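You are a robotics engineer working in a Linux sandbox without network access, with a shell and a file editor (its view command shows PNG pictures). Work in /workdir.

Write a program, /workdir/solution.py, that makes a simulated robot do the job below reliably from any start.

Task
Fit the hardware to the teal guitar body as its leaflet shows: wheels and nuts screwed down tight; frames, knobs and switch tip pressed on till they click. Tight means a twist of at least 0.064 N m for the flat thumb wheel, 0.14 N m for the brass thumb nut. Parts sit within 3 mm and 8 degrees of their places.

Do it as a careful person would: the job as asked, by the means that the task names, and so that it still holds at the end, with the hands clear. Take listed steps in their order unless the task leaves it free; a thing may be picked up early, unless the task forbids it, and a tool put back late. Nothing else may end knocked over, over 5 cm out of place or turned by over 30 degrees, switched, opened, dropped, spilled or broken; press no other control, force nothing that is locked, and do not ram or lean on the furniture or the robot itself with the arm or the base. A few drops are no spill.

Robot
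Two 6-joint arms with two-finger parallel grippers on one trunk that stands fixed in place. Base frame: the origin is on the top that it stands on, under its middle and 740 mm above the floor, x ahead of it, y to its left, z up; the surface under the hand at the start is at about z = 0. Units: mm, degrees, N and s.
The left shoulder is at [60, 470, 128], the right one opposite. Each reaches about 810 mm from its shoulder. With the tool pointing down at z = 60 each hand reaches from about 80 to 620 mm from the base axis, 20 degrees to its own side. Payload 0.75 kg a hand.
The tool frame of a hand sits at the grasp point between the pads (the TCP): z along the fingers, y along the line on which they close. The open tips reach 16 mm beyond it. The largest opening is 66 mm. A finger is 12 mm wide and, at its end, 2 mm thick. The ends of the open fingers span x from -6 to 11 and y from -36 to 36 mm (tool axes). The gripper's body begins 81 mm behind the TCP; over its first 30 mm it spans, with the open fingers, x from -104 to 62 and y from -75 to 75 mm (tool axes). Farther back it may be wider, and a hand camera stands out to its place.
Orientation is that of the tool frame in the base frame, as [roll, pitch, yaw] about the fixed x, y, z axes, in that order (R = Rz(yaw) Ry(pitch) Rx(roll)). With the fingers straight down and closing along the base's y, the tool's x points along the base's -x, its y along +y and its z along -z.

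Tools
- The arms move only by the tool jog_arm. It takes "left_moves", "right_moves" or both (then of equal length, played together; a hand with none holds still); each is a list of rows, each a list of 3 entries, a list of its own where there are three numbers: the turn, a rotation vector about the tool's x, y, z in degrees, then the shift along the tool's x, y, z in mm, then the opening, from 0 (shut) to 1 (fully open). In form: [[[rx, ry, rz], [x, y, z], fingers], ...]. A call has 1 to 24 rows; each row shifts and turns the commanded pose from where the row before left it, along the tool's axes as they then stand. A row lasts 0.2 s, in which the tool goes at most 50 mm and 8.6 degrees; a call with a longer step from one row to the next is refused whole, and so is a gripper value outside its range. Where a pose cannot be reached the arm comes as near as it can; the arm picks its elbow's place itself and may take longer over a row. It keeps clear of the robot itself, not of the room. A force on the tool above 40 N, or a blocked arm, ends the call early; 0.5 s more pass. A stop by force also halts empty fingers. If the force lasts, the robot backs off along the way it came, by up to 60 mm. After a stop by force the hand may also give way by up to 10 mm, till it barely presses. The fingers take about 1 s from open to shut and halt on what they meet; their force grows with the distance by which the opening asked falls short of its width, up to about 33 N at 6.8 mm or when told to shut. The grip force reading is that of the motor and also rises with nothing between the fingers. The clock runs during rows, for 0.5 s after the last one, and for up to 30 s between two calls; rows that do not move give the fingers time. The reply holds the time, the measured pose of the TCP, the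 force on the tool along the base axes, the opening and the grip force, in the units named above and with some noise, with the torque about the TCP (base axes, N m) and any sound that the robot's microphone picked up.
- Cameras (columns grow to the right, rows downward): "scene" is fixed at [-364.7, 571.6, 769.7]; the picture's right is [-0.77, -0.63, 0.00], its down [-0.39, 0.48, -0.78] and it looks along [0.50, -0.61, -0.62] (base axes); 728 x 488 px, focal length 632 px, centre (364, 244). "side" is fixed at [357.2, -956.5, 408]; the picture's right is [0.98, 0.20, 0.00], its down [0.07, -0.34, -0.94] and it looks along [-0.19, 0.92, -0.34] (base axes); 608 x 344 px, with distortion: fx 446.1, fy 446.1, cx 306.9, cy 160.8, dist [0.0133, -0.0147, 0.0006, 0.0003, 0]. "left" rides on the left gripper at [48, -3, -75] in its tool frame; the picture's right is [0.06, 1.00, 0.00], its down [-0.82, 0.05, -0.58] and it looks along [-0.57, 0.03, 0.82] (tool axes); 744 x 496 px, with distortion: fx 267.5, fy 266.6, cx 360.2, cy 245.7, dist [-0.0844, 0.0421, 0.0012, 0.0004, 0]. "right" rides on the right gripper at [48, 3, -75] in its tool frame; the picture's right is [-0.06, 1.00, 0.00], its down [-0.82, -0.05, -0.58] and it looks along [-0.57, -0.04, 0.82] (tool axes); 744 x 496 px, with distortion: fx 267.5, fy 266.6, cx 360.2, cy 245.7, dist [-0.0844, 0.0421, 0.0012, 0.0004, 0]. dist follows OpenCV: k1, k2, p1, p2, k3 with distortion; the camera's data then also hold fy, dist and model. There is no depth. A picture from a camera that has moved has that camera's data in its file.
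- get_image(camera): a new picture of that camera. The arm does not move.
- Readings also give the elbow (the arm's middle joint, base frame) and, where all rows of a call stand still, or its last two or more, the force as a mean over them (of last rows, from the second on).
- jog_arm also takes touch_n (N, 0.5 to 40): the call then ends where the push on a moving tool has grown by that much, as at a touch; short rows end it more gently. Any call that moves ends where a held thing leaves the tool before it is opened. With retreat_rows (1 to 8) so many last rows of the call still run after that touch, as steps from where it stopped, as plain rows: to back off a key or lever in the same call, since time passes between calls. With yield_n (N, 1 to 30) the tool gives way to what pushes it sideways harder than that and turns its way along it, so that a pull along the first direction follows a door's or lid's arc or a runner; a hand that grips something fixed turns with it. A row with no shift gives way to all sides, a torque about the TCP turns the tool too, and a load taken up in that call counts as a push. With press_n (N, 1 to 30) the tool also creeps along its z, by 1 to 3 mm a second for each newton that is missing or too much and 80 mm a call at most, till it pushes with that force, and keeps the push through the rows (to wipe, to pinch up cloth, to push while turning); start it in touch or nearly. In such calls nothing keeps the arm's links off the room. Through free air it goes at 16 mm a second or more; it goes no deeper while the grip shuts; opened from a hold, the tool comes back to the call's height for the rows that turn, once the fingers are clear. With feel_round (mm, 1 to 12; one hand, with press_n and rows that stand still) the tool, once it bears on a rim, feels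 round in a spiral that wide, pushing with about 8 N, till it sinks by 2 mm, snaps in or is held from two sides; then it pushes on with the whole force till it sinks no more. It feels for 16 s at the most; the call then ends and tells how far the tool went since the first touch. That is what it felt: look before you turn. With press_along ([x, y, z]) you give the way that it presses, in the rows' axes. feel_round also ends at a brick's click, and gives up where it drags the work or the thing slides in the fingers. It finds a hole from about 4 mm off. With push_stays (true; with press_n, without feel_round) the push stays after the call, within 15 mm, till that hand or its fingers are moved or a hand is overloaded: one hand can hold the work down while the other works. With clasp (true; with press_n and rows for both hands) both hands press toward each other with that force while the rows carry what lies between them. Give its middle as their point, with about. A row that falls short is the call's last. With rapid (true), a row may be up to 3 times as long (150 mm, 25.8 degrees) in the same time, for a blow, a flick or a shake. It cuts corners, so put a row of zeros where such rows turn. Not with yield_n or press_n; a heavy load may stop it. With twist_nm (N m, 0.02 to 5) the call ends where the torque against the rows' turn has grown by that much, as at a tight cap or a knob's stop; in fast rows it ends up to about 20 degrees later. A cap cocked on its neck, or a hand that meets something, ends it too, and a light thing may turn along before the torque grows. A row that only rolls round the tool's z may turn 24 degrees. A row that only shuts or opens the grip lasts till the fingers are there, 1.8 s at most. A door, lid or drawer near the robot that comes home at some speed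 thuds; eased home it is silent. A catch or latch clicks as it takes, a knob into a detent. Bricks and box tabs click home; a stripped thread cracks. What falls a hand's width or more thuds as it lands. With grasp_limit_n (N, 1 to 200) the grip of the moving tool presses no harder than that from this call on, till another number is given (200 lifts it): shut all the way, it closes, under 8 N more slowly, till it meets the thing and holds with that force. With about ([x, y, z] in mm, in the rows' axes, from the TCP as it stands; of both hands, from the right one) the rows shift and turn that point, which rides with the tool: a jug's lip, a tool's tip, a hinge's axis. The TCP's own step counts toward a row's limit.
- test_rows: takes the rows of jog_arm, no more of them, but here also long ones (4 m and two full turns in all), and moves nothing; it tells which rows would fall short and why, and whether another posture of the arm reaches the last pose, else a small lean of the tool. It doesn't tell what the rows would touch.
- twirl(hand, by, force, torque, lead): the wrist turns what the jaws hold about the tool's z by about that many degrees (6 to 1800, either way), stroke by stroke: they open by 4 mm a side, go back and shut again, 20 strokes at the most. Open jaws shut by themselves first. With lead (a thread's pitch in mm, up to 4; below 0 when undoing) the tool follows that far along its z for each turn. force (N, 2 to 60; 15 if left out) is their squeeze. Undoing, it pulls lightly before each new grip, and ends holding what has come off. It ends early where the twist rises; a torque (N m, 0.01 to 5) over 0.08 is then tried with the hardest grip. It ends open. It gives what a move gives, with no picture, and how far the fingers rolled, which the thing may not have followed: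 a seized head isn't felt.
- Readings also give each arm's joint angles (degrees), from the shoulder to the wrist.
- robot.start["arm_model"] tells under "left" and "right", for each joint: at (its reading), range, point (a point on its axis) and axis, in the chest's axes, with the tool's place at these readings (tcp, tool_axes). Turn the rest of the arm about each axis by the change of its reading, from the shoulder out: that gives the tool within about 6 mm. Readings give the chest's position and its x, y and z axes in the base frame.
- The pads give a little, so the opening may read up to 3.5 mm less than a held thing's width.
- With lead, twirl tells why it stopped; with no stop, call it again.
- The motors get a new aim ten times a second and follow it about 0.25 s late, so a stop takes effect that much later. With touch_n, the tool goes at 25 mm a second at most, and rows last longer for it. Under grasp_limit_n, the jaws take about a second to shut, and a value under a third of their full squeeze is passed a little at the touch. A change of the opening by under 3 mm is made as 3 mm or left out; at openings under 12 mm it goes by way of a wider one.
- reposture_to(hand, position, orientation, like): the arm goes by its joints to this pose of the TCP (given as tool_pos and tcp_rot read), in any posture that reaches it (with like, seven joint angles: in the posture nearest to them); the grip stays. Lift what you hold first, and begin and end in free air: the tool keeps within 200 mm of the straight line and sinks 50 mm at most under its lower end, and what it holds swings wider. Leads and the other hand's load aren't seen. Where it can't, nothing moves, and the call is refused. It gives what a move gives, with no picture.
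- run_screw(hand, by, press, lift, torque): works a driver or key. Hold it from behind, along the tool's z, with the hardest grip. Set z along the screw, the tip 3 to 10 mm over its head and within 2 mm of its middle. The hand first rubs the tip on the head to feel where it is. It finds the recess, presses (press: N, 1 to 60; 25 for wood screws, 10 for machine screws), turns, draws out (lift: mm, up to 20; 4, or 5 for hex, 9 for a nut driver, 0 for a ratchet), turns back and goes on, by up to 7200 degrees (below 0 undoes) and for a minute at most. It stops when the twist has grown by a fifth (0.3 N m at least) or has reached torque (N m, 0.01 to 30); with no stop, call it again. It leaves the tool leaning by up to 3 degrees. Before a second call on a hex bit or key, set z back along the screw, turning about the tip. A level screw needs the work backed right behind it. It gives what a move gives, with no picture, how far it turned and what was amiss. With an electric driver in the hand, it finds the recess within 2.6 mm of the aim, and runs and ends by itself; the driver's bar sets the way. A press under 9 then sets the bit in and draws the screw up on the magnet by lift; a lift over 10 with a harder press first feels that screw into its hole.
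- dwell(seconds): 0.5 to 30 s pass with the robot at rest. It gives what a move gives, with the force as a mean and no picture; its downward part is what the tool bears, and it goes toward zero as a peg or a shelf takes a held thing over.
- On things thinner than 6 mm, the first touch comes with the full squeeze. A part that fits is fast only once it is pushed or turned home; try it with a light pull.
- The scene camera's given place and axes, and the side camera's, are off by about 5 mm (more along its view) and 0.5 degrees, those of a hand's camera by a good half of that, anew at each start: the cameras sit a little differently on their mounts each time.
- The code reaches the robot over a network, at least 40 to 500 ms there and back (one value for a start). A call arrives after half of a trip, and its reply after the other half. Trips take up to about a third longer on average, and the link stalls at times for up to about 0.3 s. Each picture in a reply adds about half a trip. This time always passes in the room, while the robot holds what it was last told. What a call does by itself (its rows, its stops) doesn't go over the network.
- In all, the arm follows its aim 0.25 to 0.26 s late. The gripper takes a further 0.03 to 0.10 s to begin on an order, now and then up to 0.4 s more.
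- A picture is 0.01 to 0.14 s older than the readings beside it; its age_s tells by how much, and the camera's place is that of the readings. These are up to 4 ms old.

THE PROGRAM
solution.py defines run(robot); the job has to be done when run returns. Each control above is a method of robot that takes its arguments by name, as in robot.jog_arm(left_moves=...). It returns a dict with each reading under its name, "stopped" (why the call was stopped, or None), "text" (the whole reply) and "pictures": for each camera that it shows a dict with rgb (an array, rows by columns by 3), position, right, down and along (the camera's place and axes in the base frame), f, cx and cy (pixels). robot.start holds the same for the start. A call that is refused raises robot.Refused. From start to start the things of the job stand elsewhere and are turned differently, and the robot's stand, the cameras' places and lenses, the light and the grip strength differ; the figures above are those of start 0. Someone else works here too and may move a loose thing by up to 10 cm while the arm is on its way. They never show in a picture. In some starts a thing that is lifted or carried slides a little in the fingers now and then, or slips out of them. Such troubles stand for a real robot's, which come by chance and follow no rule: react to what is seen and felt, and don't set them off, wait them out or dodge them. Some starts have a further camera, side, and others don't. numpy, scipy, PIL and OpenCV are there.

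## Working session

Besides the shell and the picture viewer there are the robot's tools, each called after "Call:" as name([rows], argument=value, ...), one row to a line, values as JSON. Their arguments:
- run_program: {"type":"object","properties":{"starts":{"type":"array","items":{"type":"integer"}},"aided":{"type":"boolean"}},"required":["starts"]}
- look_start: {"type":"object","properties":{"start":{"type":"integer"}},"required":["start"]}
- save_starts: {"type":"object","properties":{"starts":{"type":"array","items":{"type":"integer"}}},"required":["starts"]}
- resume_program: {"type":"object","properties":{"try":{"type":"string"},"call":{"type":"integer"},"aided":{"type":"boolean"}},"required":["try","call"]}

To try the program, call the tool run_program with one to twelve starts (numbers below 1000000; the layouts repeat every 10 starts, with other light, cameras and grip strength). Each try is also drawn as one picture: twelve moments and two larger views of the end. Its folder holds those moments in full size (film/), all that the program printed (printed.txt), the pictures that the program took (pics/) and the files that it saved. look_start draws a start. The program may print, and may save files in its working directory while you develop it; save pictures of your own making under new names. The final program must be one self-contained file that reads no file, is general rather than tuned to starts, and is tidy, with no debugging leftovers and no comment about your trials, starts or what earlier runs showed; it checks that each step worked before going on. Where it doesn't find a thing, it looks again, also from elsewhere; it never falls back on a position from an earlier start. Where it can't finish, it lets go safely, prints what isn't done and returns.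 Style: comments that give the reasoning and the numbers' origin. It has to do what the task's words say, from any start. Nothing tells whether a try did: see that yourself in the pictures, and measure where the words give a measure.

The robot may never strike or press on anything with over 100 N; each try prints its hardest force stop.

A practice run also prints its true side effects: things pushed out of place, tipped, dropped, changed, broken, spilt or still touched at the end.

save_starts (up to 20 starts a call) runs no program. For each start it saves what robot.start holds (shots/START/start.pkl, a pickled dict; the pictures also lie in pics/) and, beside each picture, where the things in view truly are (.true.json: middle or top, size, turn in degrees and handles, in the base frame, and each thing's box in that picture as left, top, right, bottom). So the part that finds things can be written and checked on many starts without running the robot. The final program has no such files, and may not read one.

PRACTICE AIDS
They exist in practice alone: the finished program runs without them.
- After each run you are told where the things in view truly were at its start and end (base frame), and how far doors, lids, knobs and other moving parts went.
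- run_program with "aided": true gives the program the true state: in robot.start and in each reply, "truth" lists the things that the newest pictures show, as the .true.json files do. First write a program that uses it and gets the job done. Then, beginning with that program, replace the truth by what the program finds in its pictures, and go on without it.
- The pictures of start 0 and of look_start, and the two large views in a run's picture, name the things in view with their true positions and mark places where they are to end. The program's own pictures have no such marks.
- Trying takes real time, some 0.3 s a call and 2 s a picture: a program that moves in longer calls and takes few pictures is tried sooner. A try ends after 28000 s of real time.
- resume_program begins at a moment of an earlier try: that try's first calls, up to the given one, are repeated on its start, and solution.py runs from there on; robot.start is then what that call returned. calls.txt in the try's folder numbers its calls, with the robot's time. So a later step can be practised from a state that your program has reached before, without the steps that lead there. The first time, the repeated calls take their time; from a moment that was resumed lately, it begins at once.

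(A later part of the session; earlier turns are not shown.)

```bash
cd /workdir && cat src/7_find*; sed -n 286,296p src/8_job.py
```

```text
# ---------------------------------------------------------------- finding the parts

class Mosaic:
    """The edges of many pictures, laid into a plan of the bench at any height.

    Only edges that truly lie at that height fall on the same spot in all the pictures.
    """

    CELL, BLUR = 1.5, 1.6
    SLANT = 1.2   # tangent of the steepest slant at which a picture is still used

    def __init__(self, pictures):
        self.pictures = pictures
        eyes = np.array([picture.camera[:3, 3] for picture in pictures])
        self.corner = (eyes[:, :2] - eyes[:, 2:]).min(0).clip((-100, -560), None)
        far = (eyes[:, :2] + eyes[:, 2:]).max(0).clip(None, (720, 560))
        self.size = tuple(((far - self.corner) / self.CELL).astype(int))
        cells = np.stack(np.meshgrid(*[np.arange(2, n, 4) for n in self.size], indexing="ij"), -1)
        points = np.dstack([self.corner + cells * self.CELL, np.full(cells.shape[:2], 15)])
        views = sum(picture.shows(picture.pixels(points)) & self.steep(points - picture.camera[:3, 3])
                    for picture in pictures)
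        self.views = cv2.resize(views.astype(np.float32), self.size[::-1]).clip(1, None)
        edges = []
        for picture, eye in zip(pictures, eyes):
            rays, strength = copy(picture).edge_rays()   # the copy takes its blurred images with it
            steep = self.steep(rays[:, 0])
            edges.append((np.tile(eye, (steep.sum(), 1, 1)), rays[steep, :, :2] / rays[steep, :, 2:],
                          strength[steep]))
        self.eyes, self.slants, self.strengths = map(np.concatenate, zip(*edges))

    def steep(self, rays):
        return norm(rays[..., :2], axis=-1) < -self.SLANT * rays[..., 2]

    def draw(self, points, steps, weights, size):
        """Two planes with the length of the edges in each cell, by their doubled direction angle."""
        cells = np.round(points / self.CELL).astype(int)
        inside = np.all((cells >= 0) & (cells < size), axis=1)
        values = (weights * (steps @ (1, 1j)) ** 2 / (norm(steps, axis=1) + 1e-9))[inside]
        index = np.ravel_multi_index(cells[inside].T, size)
        return [np.bincount(index, part, np.prod(size)).reshape(size).astype(np.float32)
                for part in (values.real, values.imag)]

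    def plan(self, height):
        ends = self.eyes[..., :2] + self.slants * (height - self.eyes[..., 2:]) - self.corner
        planes = self.draw(ends.mean(1), ends[:, 1] - ends[:, 0], self.strengths, self.size)
        planes = [cv2.GaussianBlur(plane / self.views, (0, 0), self.BLUR / self.CELL) for plane in planes]
        return [plane / (np.hypot(*planes) / 0.4).clip(1) for plane in planes]

    def matches(self, shape, rest, period, allowed, count):
        """The poses at which a shape, lying as in rest but shifted and turned, fits the edges best."""
        points, directions = shape.contour(apply(inv(rest), (0, 0, 1e4)), smallest=8)
        points, directions = apply(rest, points), directions @ rest[:3, :3].T
        height = np.percentile(points[:, 2], 60)
        top = np.abs(points[:, 2] - height) < (3.5 if lean(rest) < 0.1 else 9)
        points, directions = points[top], directions[top]
        across = points[:, :2] / np.abs(points[:, :2]).max(0)
        sides = np.eye(4)[np.c_[across, -across].argmax(1)]
        radius = norm(points[:, :2], axis=1).max()
        half, planes, found = int(radius / self.CELL) + 2, self.plan(height), []
        for yaw in np.arange(0, max(period, 1e-3), min(3.5 / radius, 0.26)):
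            at, along = (apply(turn(2, yaw), a)[:, :2] for a in (points, directions))
            pattern = self.draw(at + half * self.CELL, along, 1 / len(at), (2 * half + 1,) * 2)
            score = sum(cv2.filter2D(plane, -1, kernel, borderType=cv2.BORDER_CONSTANT)
                        for plane, kernel in zip(planes, pattern))
            peaks = np.argwhere((score > 0.1) & (score >= 0.9 * cv2.dilate(score, np.ones((5, 5)))))
            peaks = peaks[allowed(self.corner + peaks * self.CELL)]
            # One long edge can outdo a small part, so the two weakest of its four sides count.
            wanted = (along @ (1, 1j)) ** 2
            uv = (peaks[:, None] + at / self.CELL)[..., ::-1]
            each = lookup(planes[0], uv) * wanted.real + lookup(planes[1], uv) * wanted.imag
            merit = np.sort(each @ sides / sides.sum(0).clip(1), axis=1)[:, :2].mean(1)
            found += [(merit[i], self.corner + peaks[i] * self.CELL, yaw) for i in np.argsort(-merit)[:200]]
        chosen = []
        for merit, at, yaw in sorted(found, key=lambda f: -f[0]):
            # A part on its side looks much the same from either end, so both ends get a chance.
            if all(norm(at - other) > 9 or abs(wrap(yaw - turned)) > 0.45 * period > 1.5
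                   for other, turned in chosen):
                chosen.append((at, yaw))
            if len(chosen) == count:
                break
        return [standing(*at, 0, yaw) @ rest for at, yaw in chosen]


def shown(picture, shape, T):
    """The share of a shape's edges that a picture can show."""
    points = shape.contour(apply(inv(T), picture.camera[:3, 3]))[0]
    seen = apply(inv(picture.camera) @ T, points)
    return np.mean((seen[:, 2] > 15) & picture.shows(picture.project(seen)))


def appraise(pictures, shape, T):
    """Fit a shape in each of the nearest pictures that show it: its pose, mean support and the fits."""
    centre = apply(T, corner_points(shape).mean(0))
    near = sorted(pictures, key=lambda picture: norm(picture.camera[:3, 3] - centre))[:8]
    fits = []
    for picture in [picture for picture in near if shown(picture, shape, T) > 0.75][:4]:
        picture = picture.window(apply(T, corner_points(shape)))
        # Away from the guitar, where the arms were surveyed, a picture's pose is some mm off.
        start = search([picture], shape, [T], grid((5, 1), (5, 1), (0, 1)), keep=1)[0]
        fits.append((picture, fit([picture], shape, start, (2, 2, 0.7, 0.01, 0.01, 0.07), (),
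                                  (3, 2, 1.5), pivot=shift(*centre))))
    if not fits:
        return T, 0.0, []
    weights = np.array([f.support for _, f in fits]) + 1e-3
    step = np.average([to_vector(inv(T) @ f.pose) for _, f in fits], 0, weights ** 4)
    return T @ from_vector(step), weights.mean(), fits


def tint(picture, shape, T):
    """A shape's colour against the wood round it, as logarithms: brightness, and blue over red."""
    rims = corner_points(shape)
    centre = rims.mean(0)
    inside = picture.pixels(apply(T, centre + 0.75 * (rims - centre)))
    around = picture.pixels(apply(T, centre) + along_circle(norm(rims - centre, axis=1).max() + 12, 0)[0])
    rgb, wood = (lookup(picture.fine, uv[picture.shows(uv) | ~picture.shows(uv).any()]) + 3
                 for uv in (inside, around))
    rgb = np.log(rgb / np.median(wood, 0))
    return np.percentile(rgb.mean(1), 35), np.median(rgb[:, 2] - rgb[:, 0])


def colour_gap(kind, fits):
    """How unlike the kind a fitted thing looks."""
    if kind.shape is PICKUP:
        # Glare can make a black cover bright, but never over half as bright as its steel poles.
        poles = np.array([points.mean(0) for points, _ in PICKUP.marks])
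        cover, steel = ([np.median(lookup(picture.fine, picture.pixels(apply(f.pose, points)))) + 3
                         for picture, f in fits] for points in (poles * (0, 1, 1), poles))
        return float((np.mean(np.divide(cover, steel)) > 0.7) != (kind is SILVER_PICKUP))
    tints = np.array([tint(picture, kind.shape, f.pose) for picture, f in fits])
    if kind is SWITCH_TIP:
        # Cream lies between the wood (0 to 0.06) and steel (over 0.4).  Upright, it shows its shady side.
        bright, blue = kind.colour if lean(fits[0][1].pose) > 45 * DEG else (0.1, 0.18)
        return 3 * abs(np.median(tints[:, 1]) - blue) + (tints[:, 0].max() < bright - 0.25)
    # Glare bleaches brass, so the yellowest view counts.
    return (0.3 * abs(tints[:, 0].mean().clip(BLACK[0], SILVER[0]) - kind.colour[0])
            + abs(tints[:, 1].min().clip(-0.3, 0.4) - np.clip(kind.colour[1], -0.3, 0.4)))


def teal_share(kind, fits):
    """How much of a fitted thing is the guitar's lacquer, seen between things that stand on it."""
    rims = corner_points(kind.shape)
    inner = rims + 0.25 * (rims.mean(0) - rims)
    rgb = np.vstack([lookup(picture.fine, picture.pixels(apply(f.pose, inner))) for picture, f in fits])
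    return np.mean(tealness(*rgb.T) > 0.8)


def rests(kind, odd, fallen):
    """The ways in which a part may lie: its pose, the turn after which it looks the same, its floor.

    The odd ones are turned over, half on a rack's edge and, for one that has fallen, on the guitar.
    """
    usual, period = np.eye(4), 0 if kind.spins == ROUND else 2 * np.pi / kind.spins
    if kind is SWITCH_TIP:
        usual, period = lying(kind), 2 * np.pi
    if not odd:
        return [(shift(z=z) @ usual, period, min(z, BOARD)) for z in {0, BOARD, BOARD + kind.perch}]
    # A small part that does not roll may also come to lie on the frames and the pickguard, or on
    # the pickups and the tailpiece.
    tops = BODY_HEIGHT + np.array((0, 10, 16) if period == 0 else (0,))
    ways = [(shift(z=z) @ usual, period, z) for z in tops]
    if kind.spins == ROUND and kind.height > 5:
        other, period = (np.eye(4), 0) if kind is SWITCH_TIP else (lying(kind), 2 * np.pi)
        ways += [(shift(z=z) @ other, period, z) for z in (0, BOARD, BODY_HEIGHT)]
        for angle in (-20, 20) if kind is SWITCH_TIP else (18, 32):
            tipped = turn(0, angle * DEG) @ usual
            ways.append((shift(z=-underside(kind, tipped)) @ tipped, 2 * np.pi, BOARD))
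    return [way for way in ways if fallen or way[2] < BODY_HEIGHT]


def spot(picture, kind, T, reach, floors):
    """Fit a part that lies within reach of the pose T, in a picture from close by.

    floors are the heights of what it may lie on; with more than one it may also be tilted.
    """
    centre, upright = shift(*middle(kind, T)), lean(T) < 8 * DEG
    if kind.spins < ROUND:
        fans = [np.arange(-0.6 * reach, 0.6 * reach + 1, 2)]
    elif upright:
        fans = [[0]]
    else:
        fan = np.arange(-90, 90, 10) if reach > 5 else np.zeros(1)
        fans = [fan, fan + 180]
    lifts = np.subtract(floors, underside(kind, T)) if reach > 5 else [0]
    spin = 1e-4 if kind.spins == ROUND and upright else 0.1

    def refit(P, tilt):
        for _ in range(2):
            found = fit([picture], kind.shape, P, (4, 4, 1.2, tilt, tilt, spin),
                        pivot=shift(*middle(kind, P)))
            if upright and tilt < 0.1:
                break
            P = found.pose
        return found

    def merit(found):
        # A part on its side looks much the same from either end, and one picture hardly tells how
        # high it lies.  So it takes clear proof to turn it round, or to put it on another floor.
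        turned = found.pose[:3, 2] @ T[:3, 2] < np.cos(35 * DEG)
        moved = len(floors) > 1 and abs(middle(kind, found.pose)[2] - centre[2, 3]) > 4.5
        return found.support - 0.1 * turned - 0.2 * moved

    starts = []
    for fan, z in product(fans, lifts):
        poses = [shift(z=z) @ centre @ turn(2, yaw * DEG) @ inv(centre) @ T for yaw in fan]
        starts += search([picture], kind.shape, poses, grid((reach, 0.8), (reach, 0.8), (0, 1)), keep=5)
    best = max((refit(start, 0.01) for start in starts), key=merit)
    if len(floors) > 1 and best.support < 0.75:
        tilted = max((refit(start, 0.2) for start in starts), key=merit)
        return tilted if merit(tilted) > merit(best) + 0.15 else best
    return best


def squared(kind, grip):
    """A part's pose in the tool's axes once the jaws have squared it up and centred it."""
    centre, axis = apply(grip, (0, 0, kind.grip)), grip[:3, 2]
    across = grip[:3, 0] * np.sign(grip[1, 0]) if kind.spins < ROUND else (0, 1, 0) - axis[1] * axis
    righting = Rotation.align_vectors([(0, 1, 0)], [across])[0].as_matrix()
    return pose(righting, centre * (1, 0, 1)) @ shift(*-centre) @ grip


def spot_in_hand(pictures, kind, grip):
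    """Fit a held part, in the tool's axes.  It can only slide down, or turn about the closing line."""
    down = -pictures[-1].tool[2, :3]
    pads = shift(*PAD) @ turn(1, np.arctan2(down[0], down[2]))
    pictures = [copy(picture) for picture in pictures]
    for picture in pictures:
        picture.camera = picture.arm.mount
    spread = np.array([0.7, 0.3, 1.6, 0.015, 0.03, 0.1 if kind is PICKGUARD else 0.015])
    spread /= np.sqrt(len(pictures))   # they all show it from one side, and so err alike
    best = fit(pictures, kind.shape, grip, spread, pivot=pads)
    if best.support < 0.9:
        poses = [pads @ turn(1, a * DEG) @ inv(pads) @ grip for a in range(-24, 25, 4)]
        far = max((fit(pictures, kind.shape, T, spread * (2, 1, 1, 1, 3, 1), pivot=pads)
                   for T in search(pictures, kind.shape, poses, grid((9, 0.7), (0, 1), (9, 0.7)))),
                  key=lambda f: f.support)
        if far.support > best.support + max(0.08, 0.4 * (1 - best.support)):
            best = far
    if kind.shape is PICKUP:
        # Glare shifts the rounded edges of a cover by up to 2 mm; the poles in its top are sharp.
        return best._replace(pose=fit(pictures, POLES, best.pose, spread, (), (3, 2, 1.5), pads).pose)
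    return best


def spot_seated(picture, step, place, others):
    """Fit a part at its place: home, or caught higher up, level or tipped."""
    kind, heights = step.kind, np.arange(0, step.entry - step.seat + 2, 3)
    home = fit([picture], kind.shape, place, (1, 1, 2, 0.04, 0.04, 0.03), others)
    if home.support > 0.9 * kind.clarity:
        return home
    angles = (-16, -8, 8, 16) if kind.height < kind.width else ()   # a tall part would have toppled
    tips = [np.eye(4)] + [turn(axis, angle * DEG) for axis in (0, 1) for angle in angles]
    poses = [shift(z=z) @ place @ tip for z in heights for tip in tips]
    caught = max((fit([picture], kind.shape, T, (2, 2, 2, 0.1, 0.1, 0.05), others)
                  for T in search([picture], kind.shape, poses, grid((4, 1), (4, 1), (0, 1)), keep=5)),
                 key=lambda f: f.support)
    return caught if caught.support > home.support + 0.15 else home


def spot_body(picture, body, fitted, others, reach=0):
    """Fit the body near a pose.  fitted are the parts on it, in its axes; others may hide some of it."""
    # From close by little of the outline shows, and that alone would let the fit slide along it.
    whole, starts = Assembly(BODY, fitted), [body]
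    if reach:
        starts += search([picture], whole, [body @ turn(2, a * DEG) for a in range(-4, 5)],
                         grid((reach, 1), (reach, 1), (0, 1)), blur=1.5, keep=2)
    return max((fit([picture], whole, T, (3, 3, 2, 0.01, 0.01, 0.02), others, (5, 3, 2, 1.5))
                for T in starts), key=lambda f: f.support)


def spot_body_roughly(picture, start, others=()):
    return fit([picture], BODY, start, [10] * 3 + [0.07] * 3, others, (16, 12, 8, 5, 3, 2, 1.5))


def disc(radius, at):
    return along_circle(radius, 0, at)[0][:, :2]


class Part:
    def __init__(self, kind, pose):
        self.kind, self.pose = kind, pose


class Bench:
    """What is known to be where."""

    def __init__(self, arms, body):
        self.body, self.loose, self.done, self.racks = body, [], [], {}
        self.doubted = []     # the parts that seemed to be somewhere from afar, but not from close by
        self.missed = []      # the tool poses at which the fingers failed to take a part
        self.fallen = set()   # the kinds of which one has gone missing higher up than the guitar's top
        # Till the leaflet has been found, all the bench behind the guitar is left alone.
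        self.card, self.card_margin = standing(*apply(body, (175, 60, 0))[:2], 0), 90
        angles = (np.arange(8) + 0.5) * np.pi / 4
        octagon = 110 * np.c_[np.cos(angles), np.sin(angles)]
        # The robot's trunk and the arms' feet, and the other jobs that lie left and right of this one.
        self.fixtures = [(75, disc(48, (0, 0))), (500, disc(30, (-15, 0))),
                         (40, rectangle(1000, 400, (300, 675))), (300, rectangle(300, 400, (660, 700))),
                         (100, rectangle(1000, 300, (300, -750)))]
        for arm in arms:
            self.fixtures += [(14, octagon + arm.shoulder[:2]), (300, disc(66, arm.shoulder[:2]))]

    def seat(self, step, body=None):
        return (self.body if body is None else body) @ standing(*step.at, step.seat, step.yaw)

    def fitted(self, body=None, without=None):
        return [(step.kind.shape, self.seat(step, body)) for step in self.done if step is not without]

    def spare(self, kind):
        return [part for part in self.loose if part.kind is kind]

    def doubts(self, kind, T):
        return sum(part.kind is kind and norm(middle(kind, T) - middle(kind, part.pose)) < 10
                   for part in self.doubted)

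    def mistrust(self, tools):
        """A cost for each of an array of tool poses, so that a grip that has failed is not tried again."""
        return 5.0 * sum(alike(tools, T) for T in self.missed)

    def slab(self):
        return BODY_HEIGHT, apply(self.body, body_outline(6)[0])[:, :2]

    def terrain(self, without=None, racks=True):
        things = [(BODY, self.body)] + self.fitted()
        things += [(part.kind.shape, part.pose) for part in self.loose if part is not without]
        things += [(rack if racks else Shape(rack.solids[:1]), T) for rack, T in self.racks.items()]
        found = [column for thing in things for column in columns(*thing)]
        found.append(self.slab())
        # The leaflet leans back as a staircase; the wall stands 400 mm behind the body's origin.
        for depth in range(0, 160, 10):
            strip = rectangle(200 - depth, CARD_WIDTH + 2 * self.card_margin, (100 + depth / 2, 0))
            outline = apply(self.card, np.c_[strip, np.zeros(4)])[:, :2]
            found.append(((depth + 15) * np.tan(CARD_SLOPE), outline))
        found.append((500, rectangle(400, 1800, (self.body[0, 3] + 600, 0))))
        return Terrain(self.fixtures + found)

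    def find_card(self, pictures):
        starts = [self.card @ turn(2, yaw * DEG) @ turn(1, -CARD_SLOPE) for yaw in np.arange(-9, 10, 1.5)]
        best = max((fit(pictures, CARD, T, (20, 20, 2, 0.003, 0.003, 0.1), (), (8, 5, 3, 2), shift(*T[:3, 3]))
                    for T in search(pictures, CARD, starts, grid((75, 3), (120, 3), (0, 1)), blur=2.5)),
                   key=lambda f: f.support)
        if best.support > 0.35:
            self.card, self.card_margin = standing(*best.pose[:2, 3], 0, heading(best.pose)), 10

    def floors(self, part):
        """The heights at which a part may lie: at a rack it may be beside it, on its board or perched."""
        floor, terrain = underside(part.kind, part.pose), self.terrain(without=part, racks=False)
        rims = apply(part.pose, corner_points(part.kind.shape))
        heights = [z for z in {0, BOARD, BOARD + part.kind.perch}
                   if terrain.at(terrain.offers(min(z, BOARD)), rims).any() and abs(z - floor) < 9]
        return heights or [floor]

    def missing(self, kind):
        return sum(step.kind is kind and step not in self.done for step in STEPS) - len(self.spare(kind))

    def find_parts(self, pictures, last_resort=False):
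        """Find the racks in the pictures, and add the missing parts that they show to the loose ones."""
        if not pictures:
            return
        for part in list(self.loose):
            # One that someone has moved, or that a finger has pushed aside, is found anew.
            _, support, fits = appraise(pictures, part.kind.shape, part.pose)
            if len(fits) > 2 and support < 0.55 * part.kind.clarity:
                note('   gone', part.kind.name, fmt(part.pose), round(support / part.kind.clarity, 2))   #D
                self.loose.remove(part)
        mosaic = Mosaic(pictures)
        for rack in (WHEEL_RACK, RING_RACK):
            self.find_rack(rack, mosaic)
        # From afar a true part mostly has three quarters of its clarity or more, other things about 0.6.
        # As a last resort those get a close look too.
        for odd, least in [(False, 0.68), (True, 0.68)] + [(False, 0.58)] * last_resort:
            for kind in KINDS:
                if self.missing(kind) > 0:
                    self.find_kind(kind, mosaic, odd, least)

    def find_rack(self, rack, mosaic):
        terrain = self.terrain(racks=False)
        for T in mosaic.matches(rack, np.eye(4), np.pi, lambda at: terrain.at(terrain.heights, at) < 25, 2):
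            T, support, _ = appraise(mosaic.pictures, rack, T)
            note('   rack', fmt(T), round(support, 2), len(_))   #D
            clear = np.median(terrain.at(terrain.near, apply(T, rack.solids[0].top[0]))) < 10
            if clear and support > (0.75 if rack in self.racks else 0.62):
                self.racks[rack] = standing(*T[:2, 3], 0, heading(T))
                return

    def known(self):
        """A height map of the posts and the known parts, grown by 5 mm: no other part can be in them."""
        things = [(BODY, self.body)] + self.fitted() + [(part.kind.shape, part.pose) for part in self.loose]
        parts = Terrain([column for thing in things for column in columns(*thing)])
        return parts.grown(parts.heights, 5)

    def find_kind(self, kind, mosaic, odd, least):
        terrain, known, found = self.terrain(racks=False), self.known(), []
        bare = Terrain([self.slab()] + [columns(rack, T)[0] for rack, T in self.racks.items()])
        for rest, period, floor in rests(kind, odd, kind in self.fallen):
            allowed = (bare if floor in (BOARD, BODY_HEIGHT) else terrain).offers(floor)
            grounds = [floor]   # what may be under it
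            if floor == BOARD and (len(self.racks) < 2 or underside(kind, rest) < 1):
                grounds.append(0)   # it is on a rack that has not been found, or half on one
            if floor == BOARD and len(self.racks) < 2:
                allowed |= terrain.offers(0)
            allowed &= known < floor + 3.5   # a part may lie on something as flat as the switch ring
            count = 14 if kind is SWITCH_TIP and not odd else 6   # the tip has few edges to stand out by
            for T in mosaic.matches(kind.shape, rest, period, lambda at: terrain.at(allowed, at), count):
                T, support, fits = appraise(mosaic.pictures, kind.shape, T)
                merit = support / kind.clarity - 0.2 * max(self.doubts(kind, T) - 1, 0)
                if merit > least:
                    gap = colour_gap(kind, fits) if floor < BODY_HEIGHT else 1.5 * teal_share(kind, fits)
                    # At a wrong height the pictures disagree about where it is.
                    scatter = norm(np.std([middle(kind, f.pose) for _, f in fits], 0))
                    # At a rack's edge both heights fit, and the rack's outline has to decide.
                    under = bare.at(bare.heights, apply(T, corner_points(kind.shape)))
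                    merit -= 0.15 * (floor <= BOARD and BOARD * (np.mean(under > 0) > 0.3) not in grounds)
                    note('   cand', kind.name, fmt(T), round(merit, 2), round(gap, 2), round(scatter, 1), len(fits))   #D
                    found += [(merit - gap / 2 - scatter / 20, T)] if gap < 0.55 else []
        for _, T in sorted(found, key=lambda f: -f[0]):
            rims = apply(T, corner_points(kind.shape))
            inside = terrain.at(known, np.vstack([rims.mean(0), rims])) > rims[:, 2].min() + 4.5
            if self.missing(kind) > 0 and inside.mean() < 0.5 and not inside[0]:
                self.loose.append(Part(kind, T))
                known = self.known()
        arm.lower(goal @ inv(self.grip), 12)
        note('put down', fmt(goal), 'sunk %.1f' % -arm.miss(goal @ inv(self.grip))[2])   #D
        self.bench.loose.append(Part(kind, shift(*arm.miss(goal @ inv(self.grip))[:2]) @ goal))
        self.let_go()

    def let_go(self):
        arm = self.arm
        arm.relax()
        arm.set_fingers(max(arm.width + 1.5, self.span) + RELEASE_GAP)
        self.held = None
        arm.move(shift(z=35) @ arm.tool, 8)
```

```bash
cd /workdir && cat src/6_plan*
```

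```text
# ---------------------------------------------------------------- room for the hand

def block(*ranges, step=20):
    axes = [np.linspace(a, b, int((b - a) / step) + 2) for a, b in ranges]
    return np.stack(np.meshgrid(*axes), -1).reshape(-1, 3)


# Behind the fingers (tool axes): their rail, the camera, the housing opposite it, the wrist.
HAND_POINTS = np.vstack([block((-45, 62), (-75, 75), (-111, -81)), block((36, 62), (-15, 15), (-81, -68)),
                         block((-104, -45), (-25, 25), (-111, -84)),
                         block((-125, -45), (-25, 25), (-160, -111), step=28),
                         block((-35, 35), (-35, 35), (-235, -111), step=40)])


def finger_points(opening):
    """The fingers are wedges that widen all round from a tip of 9 by 2 mm."""
    return np.array([(x, side * (opening / 2 + y), 16.2 - s)
                     for s in (0, 4, 9, 15, 22, 30, 40, 52, 66, 82)
                     for x in np.linspace(-1 - 0.36 * s, 8 + 0.2 * s, 3)
                     for y in (0.1 * s, min(1.9 + 0.457 * s, 34)) for side in (-1, 1)])


def corner_points(shape):
    return np.vstack([rim[0] for solid in shape.solids for rim in (solid.top, solid.foot)])


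def underside(kind, T):
    return apply(T, corner_points(kind.shape))[:, 2].min()


def middle(kind, T):
    return apply(T, (0, 0, kind.height / 2))


def columns(shape, T):
    """Height and plan outline of each of a shape's solids."""
    solids = [apply(T, np.vstack([solid.top[0], solid.foot[0]])) for solid in shape.solids]
    return [(p[:, 2].max(), cv2.convexHull(p[:, :2].astype(np.float32))[:, 0]) for p in solids]


class Terrain:
    """A height map of all that the hand has to stay above.

    Nothing on the bench overhangs, so from a pose that is clear the way straight up is too.
    """

    CELL, CORNER, SIZE = 2.0, np.array([-300, -900]), (600, 900)

    def __init__(self, columns):
        heights = np.zeros(self.SIZE, np.float32)
        for height, outline in sorted(columns, key=lambda column: column[0]):
            cv2.fillPoly(heights, [self.cells(np.asarray(outline))[:, ::-1].copy()], float(height))
        # Things are grown by 2 mm for the fingers, which the camera guides, and by 10 mm for the rest.
        self.heights, self.near, self.wide = heights, self.grown(heights, 2), self.grown(heights, 10)

    def grown(self, heights, radius):
        n = 2 * int(radius / self.CELL) + 1
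        return cv2.dilate(heights, cv2.getStructuringElement(cv2.MORPH_ELLIPSE, (n, n)))

    def cells(self, points):
        cells = np.round((points[..., :2] - self.CORNER) / self.CELL).astype(np.int32)
        return cells.clip(0, np.array(self.SIZE, np.int32) - 1)

    def at(self, heights, points):
        cells = self.cells(np.asarray(points))
        return heights[cells[..., 0], cells[..., 1]]

    def offers(self, floor):
        """A map of where there is something to lie on at this height, give or take 10 mm sideways."""
        return self.grown((np.abs(self.heights - floor) < 2.5).astype(np.uint8), 10) > 0

    def room(self, heights, poses, points):
        """For each of an array of poses, the least height of its points over a map."""
        rooms = []
        for some in np.array_split(poses, len(poses) // 500 + 1):
            placed = points @ some[:, :3, :3].transpose(0, 2, 1) + some[:, None, :3, 3]
            rooms.append((placed[..., 2] - self.at(heights, placed)).min(1))
        return np.concatenate(rooms)


def raised(poses, heights):
    poses = poses.copy()
    poses[..., 2, 3] += heights
    return poses


def alike(tools, T):
    """Which of an array of poses are within 12 mm and 12 degrees of T."""
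    traces = (tools[..., :3, :3] * T[:3, :3]).sum((-2, -1))
    return (traces > 1 + 2 * np.cos(12 * DEG)) & (norm(tools[..., :3, 3] - T[:3, 3], axis=-1) < 12)


def strain(arm, tools, rise=0):
    """How ill each of an array of poses suits the arm; infinite if it, or rise above it, is out of reach.

    Small steps are coarse with the elbow stretched or the wrist straight, and with the elbow
    folded the hand is close to the arm's own foot.
    """
    q = arm.angles(raised(tools, rise)) / DEG
    cost = ((55 - q[:, 2]).clip(0) / 22) ** 2 + ((35 - q[:, 4]).clip(0) / 15) ** 2
    cost += ((q[:, 2] - 135).clip(0) / 15) ** 2
    cost += (q[:, 5] / 400) ** 2 + ((np.abs(q[:, 0]) - 68).clip(0) / 6) ** 2
    reached = arm.reaches(tools, 3 * DEG) & arm.reaches(raised(tools, rise), 3 * DEG)
    return np.where(reached, cost, np.inf)


def effort(arm, terrain, kind, tools, opening, rise):
    """The cost of working at each of an array of tool poses, and how far to stay above it.

    A slanting hand sees less well from where its camera is, and a crowded one may touch things.
    The fingertips keep 2.5 mm over what a part lies on, as they sink a little on shutting and
    would bear in its stead; a thin part leaves less room for that.
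    """
    clearance = min(2.5, (kind.height - 2.5) / 2.6)
    cost, lift = np.full(len(tools), np.inf), np.zeros(len(tools))
    some = (tools[:, 2, 2] < -np.cos(58 * DEG)) & (np.abs(tools[:, 2, 1]) < np.sin(37 * DEG))
    cost[some] = strain(arm, tools[some], rise)
    some = np.isfinite(cost)
    T, fingers = tools[some], finger_points(opening)
    lift[some] = (clearance - terrain.room(terrain.near, T, fingers)).clip(0)
    crowding = (-1.5 - terrain.room(terrain.wide, T, fingers)).clip(0, 8)
    headroom = terrain.room(terrain.wide, T, HAND_POINTS) + lift[some]
    slant, roll = np.arccos((-T[:, 2, 2]).clip(-1, 1)) / DEG, np.arcsin(T[:, 2, 1]) / DEG
    cost[some] += ((slant / 25) ** 2 + (roll / 10) ** 2 + (-T[:, 2, 0]).clip(0)
                   + lift[some] / 10 + (lift[some] - MOST_LIFT).clip(0) ** 2 + crowding / 8
                   + ((20 - headroom).clip(0) / 12) ** 2 + np.where(headroom < 6, np.inf, 0))
    return cost, lift


@lru_cache(None)
def grips(kind):
    """Tool poses in a part's axes: jaws across its width, at all slants about the closing line."""
    sides = (1, -1) if kind.spins == 1 else (1,)
    return np.array([shift(z=kind.grip) @ turn(2, side * np.pi / 2) @ turn(1, pitch * DEG)
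                     @ DOWN @ shift(*-PAD)
                     for side in sides for pitch in range(-180, 180, 5)])


# By how much the jaws are wider than a part: to take it, to let it go, and at the least.
OPEN_GAP, RELEASE_GAP, SHUT_GAP = 14, 9, 3
PICK_RISE = 40      # from this far above its grip the camera finds a part
HOVERS = (32, 18, 9)   # from these heights over its place the camera guides a held part
MOST_LIFT = 3.5     # any higher than its grip, the pads would hardly cover a part
# A part that lies at start is taken at the tool pose pick, with the jaws open to opening and a
# width of span between them.  purpose is "fit", "regrip" or "shove"; it is put down at goal.
Transfer = namedtuple("Transfer", "cost arm start pick opening span goal purpose")


class Holds:
    """The ways to hold a part that lies at T: a row for each grip, a column for each of its spins."""

    def __init__(self, arm, terrain, kind, T, gap=OPEN_GAP, rise=PICK_RISE):
        self.kind, self.parts = kind, spun(kind, T)
        cost, lift = effort(arm, terrain, kind, self.tools.reshape(-1, 4, 4), kind.width + gap, rise)
        cost[lift > MOST_LIFT] = np.inf
        self.cost, self.lift = (a.reshape(-1, kind.spins).astype(np.float32) for a in (cost, lift))

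    @property
    def tools(self):
        return self.parts[None] @ grips(self.kind)[:, None]


def transfer(kind, picks, places, purpose):
    """The best arm and grip, from each arm's holds where the part is and where it is to be."""
    totals = {arm: picks[arm].cost.min(1) + places[arm].cost.min(1) for arm in picks}
    arm = min(totals, key=lambda arm: totals[arm].min())
    here, there, grip = picks[arm], places[arm], totals[arm].argmin()
    i, j = here.cost[grip].argmin(), there.cost[grip].argmin()
    pick = shift(z=max(here.lift[grip, i], there.lift[grip, j])) @ here.parts[i] @ grips(kind)[grip]
    return Transfer(totals[arm][grip], arm, here.parts[i], pick,
                    min(kind.width + OPEN_GAP, FULL_OPENING), kind.width, there.parts[j], purpose)


def spun(kind, T):
    """The pose T turned in every way that leaves the part the same."""
    return np.array([T @ turn(2, 2 * np.pi * i / kind.spins) for i in range(kind.spins)])


def lying(kind):
    return shift(z=kind.width / 2) @ turn(0, np.pi / 2) @ shift(z=-kind.height / 2)


def free_spots(terrain, kind):
    """Poses on the bare bench in which a part may be put down for a new grip."""
    yaws = np.arange(0, 2 * np.pi / kind.spins, 30 * DEG)
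    rests = [turn(2, yaw) for yaw in yaws]
    if kind.spins == ROUND and kind.height > kind.width / 2:
        rests += [turn(2, yaw) @ lying(kind) for yaw in np.arange(12) * 30 * DEG]
    spots = np.array([shift(x + 330, y) @ rest for x, y in grid((180, 60), (420, 60)) for rest in rests])
    return spots[terrain.room(terrain.wide, spots, corner_points(kind.shape) * 1.3) > -3]


def onward_costs(stops, places):
    """The cost of the way to a part's place from each of many spots, by way of up to two others."""
    def by_grip(holds):
        return np.concatenate([each.cost.min(1) for each in holds.values()])

    costs, from_hand = np.array([by_grip(holds) for holds in stops]), by_grip(places)
    for _ in range(3):
        from_spot = (costs + from_hand).min(1)
        from_hand = np.minimum(from_hand, (costs + from_spot[:, None]).min(0) + DETOUR)
    return from_spot


def plan(arms, bench, part, step):
    """The next transfer of a part toward a step's place: straight there, or to a spot for a new grip."""
    kind, terrain, goal = part.kind, bench.terrain(without=part), bench.seat(step)

    def each(T, *options):
        return {arm: Holds(arm, terrain, kind, T, *options) for arm in arms}

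    picks, places = each(part.pose), each(goal, SHUT_GAP, step.entry - step.seat + HOVERS[0])
    # The hand has to turn about a thread's axis, and a part twists out of a slanting grip when pressed.
    steepest = {"screw": 2, "press": 22, None: 90}[step.finish] * DEG
    for arm in arms:
        places[arm].cost[places[arm].tools[..., 2, 2] > -np.cos(steepest)] = np.inf
        picks[arm].cost[:] += bench.mistrust(picks[arm].tools)
        if kind is SWITCH_RING and RING_RACK in bench.racks and part.pose[2, 3] > BOARD + 4:
            # The ribs under the ring reach its rim, and jaws that caught them would lift the whole
            # rack.  They leave the most room for jaws that close across the rack.
            picks[arm].cost[:] += 30 * (picks[arm].tools[..., :3, 1] @ bench.racks[RING_RACK][:3, 0]) ** 2
    stops = None
    for _ in range(30):
        best = transfer(kind, picks, places, "fit")
        if best.cost > DETOUR + 1 and any(np.isfinite(here.cost).any() for here in picks.values()):
            stops = stops or [each(spot) for spot in free_spots(terrain, kind)]
            for holds, onward in zip(stops, onward_costs(stops, places)):
                first = transfer(kind, picks, holds, "regrip")
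                if first.cost + DETOUR + onward < best.cost:
                    best = first._replace(cost=first.cost + DETOUR + onward)
        if not np.isfinite(best.cost) or best.arm.allows(best.pick):
            return best
        here = picks[best.arm]
        here.cost[alike(here.tools, best.pick)] = np.inf   # the robot itself is in the way
    return best._replace(cost=np.inf)


def pinches(kind, T):
    """Rough grips on a part, askew or off its middle: their cost, tool poses, opening and span."""
    z = max(apply(T, (0, 0, kind.grip))[2], middle(kind, T)[2])
    pieces = [kind.shape] + [Shape([bar]) for bar in kind.shape.solids if kind is CREAM_FRAME]
    slants = np.array([turn(2, flip) @ turn(1, pitch * DEG) @ DOWN @ shift(*-PAD)
                       for flip in (0, np.pi) for pitch in range(-55, 56, 5)])
    # A slanting finger passes beside the part for longer than it is wide: from first to last.
    fingers = np.array([apply(slant, finger_points(0)) for slant in slants])
    low = fingers[..., 0] * (z + fingers[..., 2] < apply(T, corner_points(kind.shape))[:, 2].max() + 2)
    first, last = low.min(1, keepdims=True) - 2, low.max(1, keepdims=True) + 2
    for piece in pieces:
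        rims = apply(T, corner_points(piece))
        centre, size, angle = cv2.minAreaRect(rims[:, :2].astype(np.float32))
        for yaw, (length, span) in ((angle, size), (angle + 90, size[::-1])):
            # Jaws that shut askew turn the part square.
            for askew in np.array([0, -18, 18, -27, 27, -35, 35, -45, 45, -55, 55]) * DEG:
                for along in (0, -0.25, 0.25, -0.4, 0.4) if length > 40 else (0, -0.25, 0.25):
                    at = standing(*centre, z, yaw * DEG) @ shift(along * length) @ turn(2, askew)
                    x, y, _ = apply(inv(at), rims).T
                    widths = 2 * (np.abs(y) * ((x > first) & (x < last))).max(1)
                    openings = 3 * np.ceil((widths.clip(span) + RELEASE_GAP) / 3)
                    for opening in np.unique(openings[openings <= FULL_OPENING]):
                        yield 8 * askew ** 2 + 4 * abs(along), at @ slants[openings == opening], opening, span


def plan_shove(arms, bench, part):
    """For a part that no proper grip fits: pinch it and draw it across the bench to a better spot."""
    kind, terrain, start = part.kind, bench.terrain(without=part), part.pose
    options = []
    for price, tools, opening, span in pinches(kind, start):
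        for arm in arms:
            cost, lift = effort(arm, terrain, kind, tools, opening, PICK_RISE)
            picks, cost = raised(tools, lift), cost + price + bench.mistrust(tools)
            options += [Transfer(cost[i], arm, start, picks[i], opening, span, None, "shove")
                        for i in np.nonzero(np.isfinite(cost) & (lift < MOST_LIFT))[0]]
    rims, spots = corner_points(kind.shape), []
    for step in grid((140, 20), (140, 20), (0, 1)):
        way = np.array([shift(*s * step) @ start for s in np.linspace(0.15, 1, 18)])
        if (30 < norm(step) < 150 and terrain.room(terrain.near, way, rims).min() > -3
                and terrain.room(terrain.wide, way[-1:], rims)[0] > -3):
            ease = min(Holds(arm, terrain, kind, way[-1]).cost.min() for arm in arms)
            spots.append((min(ease, 60 - step[0] / 10) + norm(step) / 50, step))
    spots.sort(key=lambda spot: spot[0])
    for option in sorted(options, key=lambda option: option.cost)[:300:5]:
        for _, step in spots if option.arm.allows(option.pick) else []:
            way = np.array([shift(*s * step) @ option.pick for s in np.linspace(0, 1, 12)])
            cost, lift = effort(option.arm, terrain, kind, way, option.opening, PICK_RISE)
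            if np.isfinite(cost).all() and lift.max() < MOST_LIFT and option.arm.allows(way[-1]):
                return option._replace(goal=shift(*step) @ start)
    return None


DETOUR = 3.0                    # the cost of putting a part down and taking it up again
TRAVEL_HEIGHT = 90              # 20 mm over the tallest of the guitar's hardware
SIGHT = np.array([-0.33, 0, 0.944])   # tool axes; toward the part of the picture that the fingers leave free


def viewpoint(arm, terrain, point, distance, yaw, pitch=0.0):
    """A tool pose from which the camera sees the point, as near as may be to a yaw and pitch."""
    turns = grid((180 * DEG, 15 * DEG), (40 * DEG, 10 * DEG))
    tools = np.array([turn(2, yaw + a) @ turn(1, pitch + b) @ DOWN for a, b in turns])
    tools[:, :3, 3] = point - tools[:, :3, :3] @ (arm.mount[:3, 3] + distance * SIGHT)
    cost = strain(arm, tools) / 4 + ((turns / (40 * DEG, 20 * DEG)) ** 2).sum(1)
    room = terrain.room(terrain.wide, tools, np.vstack([HAND_POINTS, finger_points(arm.opening)]))
    cost[room < 25] = np.inf
    for i in np.argsort(cost)[:12]:
        if np.isfinite(cost[i]) and arm.allows(tools[i]):
            return tools[i]
    raise NoWay("the camera cannot get to see it")


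def parking(arm):
    """Out of the other hand's way and clear of the work, near to where the hands start."""
    return standing(300, 380 * np.sign(arm.shoulder[1]), 220) @ DOWN


def travel(arm, terrain, T, load=np.zeros((0, 3))):
    """Go up, swing over and come down at T.  load has the points of a held part, in tool axes."""
    points = np.vstack([HAND_POINTS, finger_points(arm.opening), load])
    margin = np.array([0, 2, 6, 2, 4, 0]) * DEG

    def overhead(P):
        lack = max(TRAVEL_HEIGHT - apply(P, points)[:, 2].min(), 0)
        options = raised(np.array([P] * 11), np.linspace(lack, 0, 11))
        return options[np.argmax(np.r_[arm.reaches(options[:-1], margin), True])]

    up, over = overhead(arm.tool), overhead(T)
    first, last, park = arm.inverse(np.array([up, over, parking(arm)]))
    midway = arm.forward((first + last) / 2)
    # Near the leaflet there may be no room for the hand to roll; at its parking place there is.
    aside = [arm.forward(np.r_[park[:5], q[5]]) for q in (first, last)]
    for stops in ([], [shift(z=40) @ midway], [shift(z=90) @ midway], [parking(arm)], aside):
        q = arm.inverse(np.array([up] + stops + [over]))
        way = np.array([arm.forward(p) for a, b in zip(q, q[1:]) for p in np.linspace(a, b, 30)])
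        room = terrain.room(terrain.wide, way, points)
        if room.min() > min(12, room[0] - 1, room[-1] - 1) and all(arm.reaches(P) for P in stops):
            arm.follow(arm.line(up, 30) + stops + [over] + arm.line(T, 30, over))
            return
    raise NoWay("the hand has no clear way")
```

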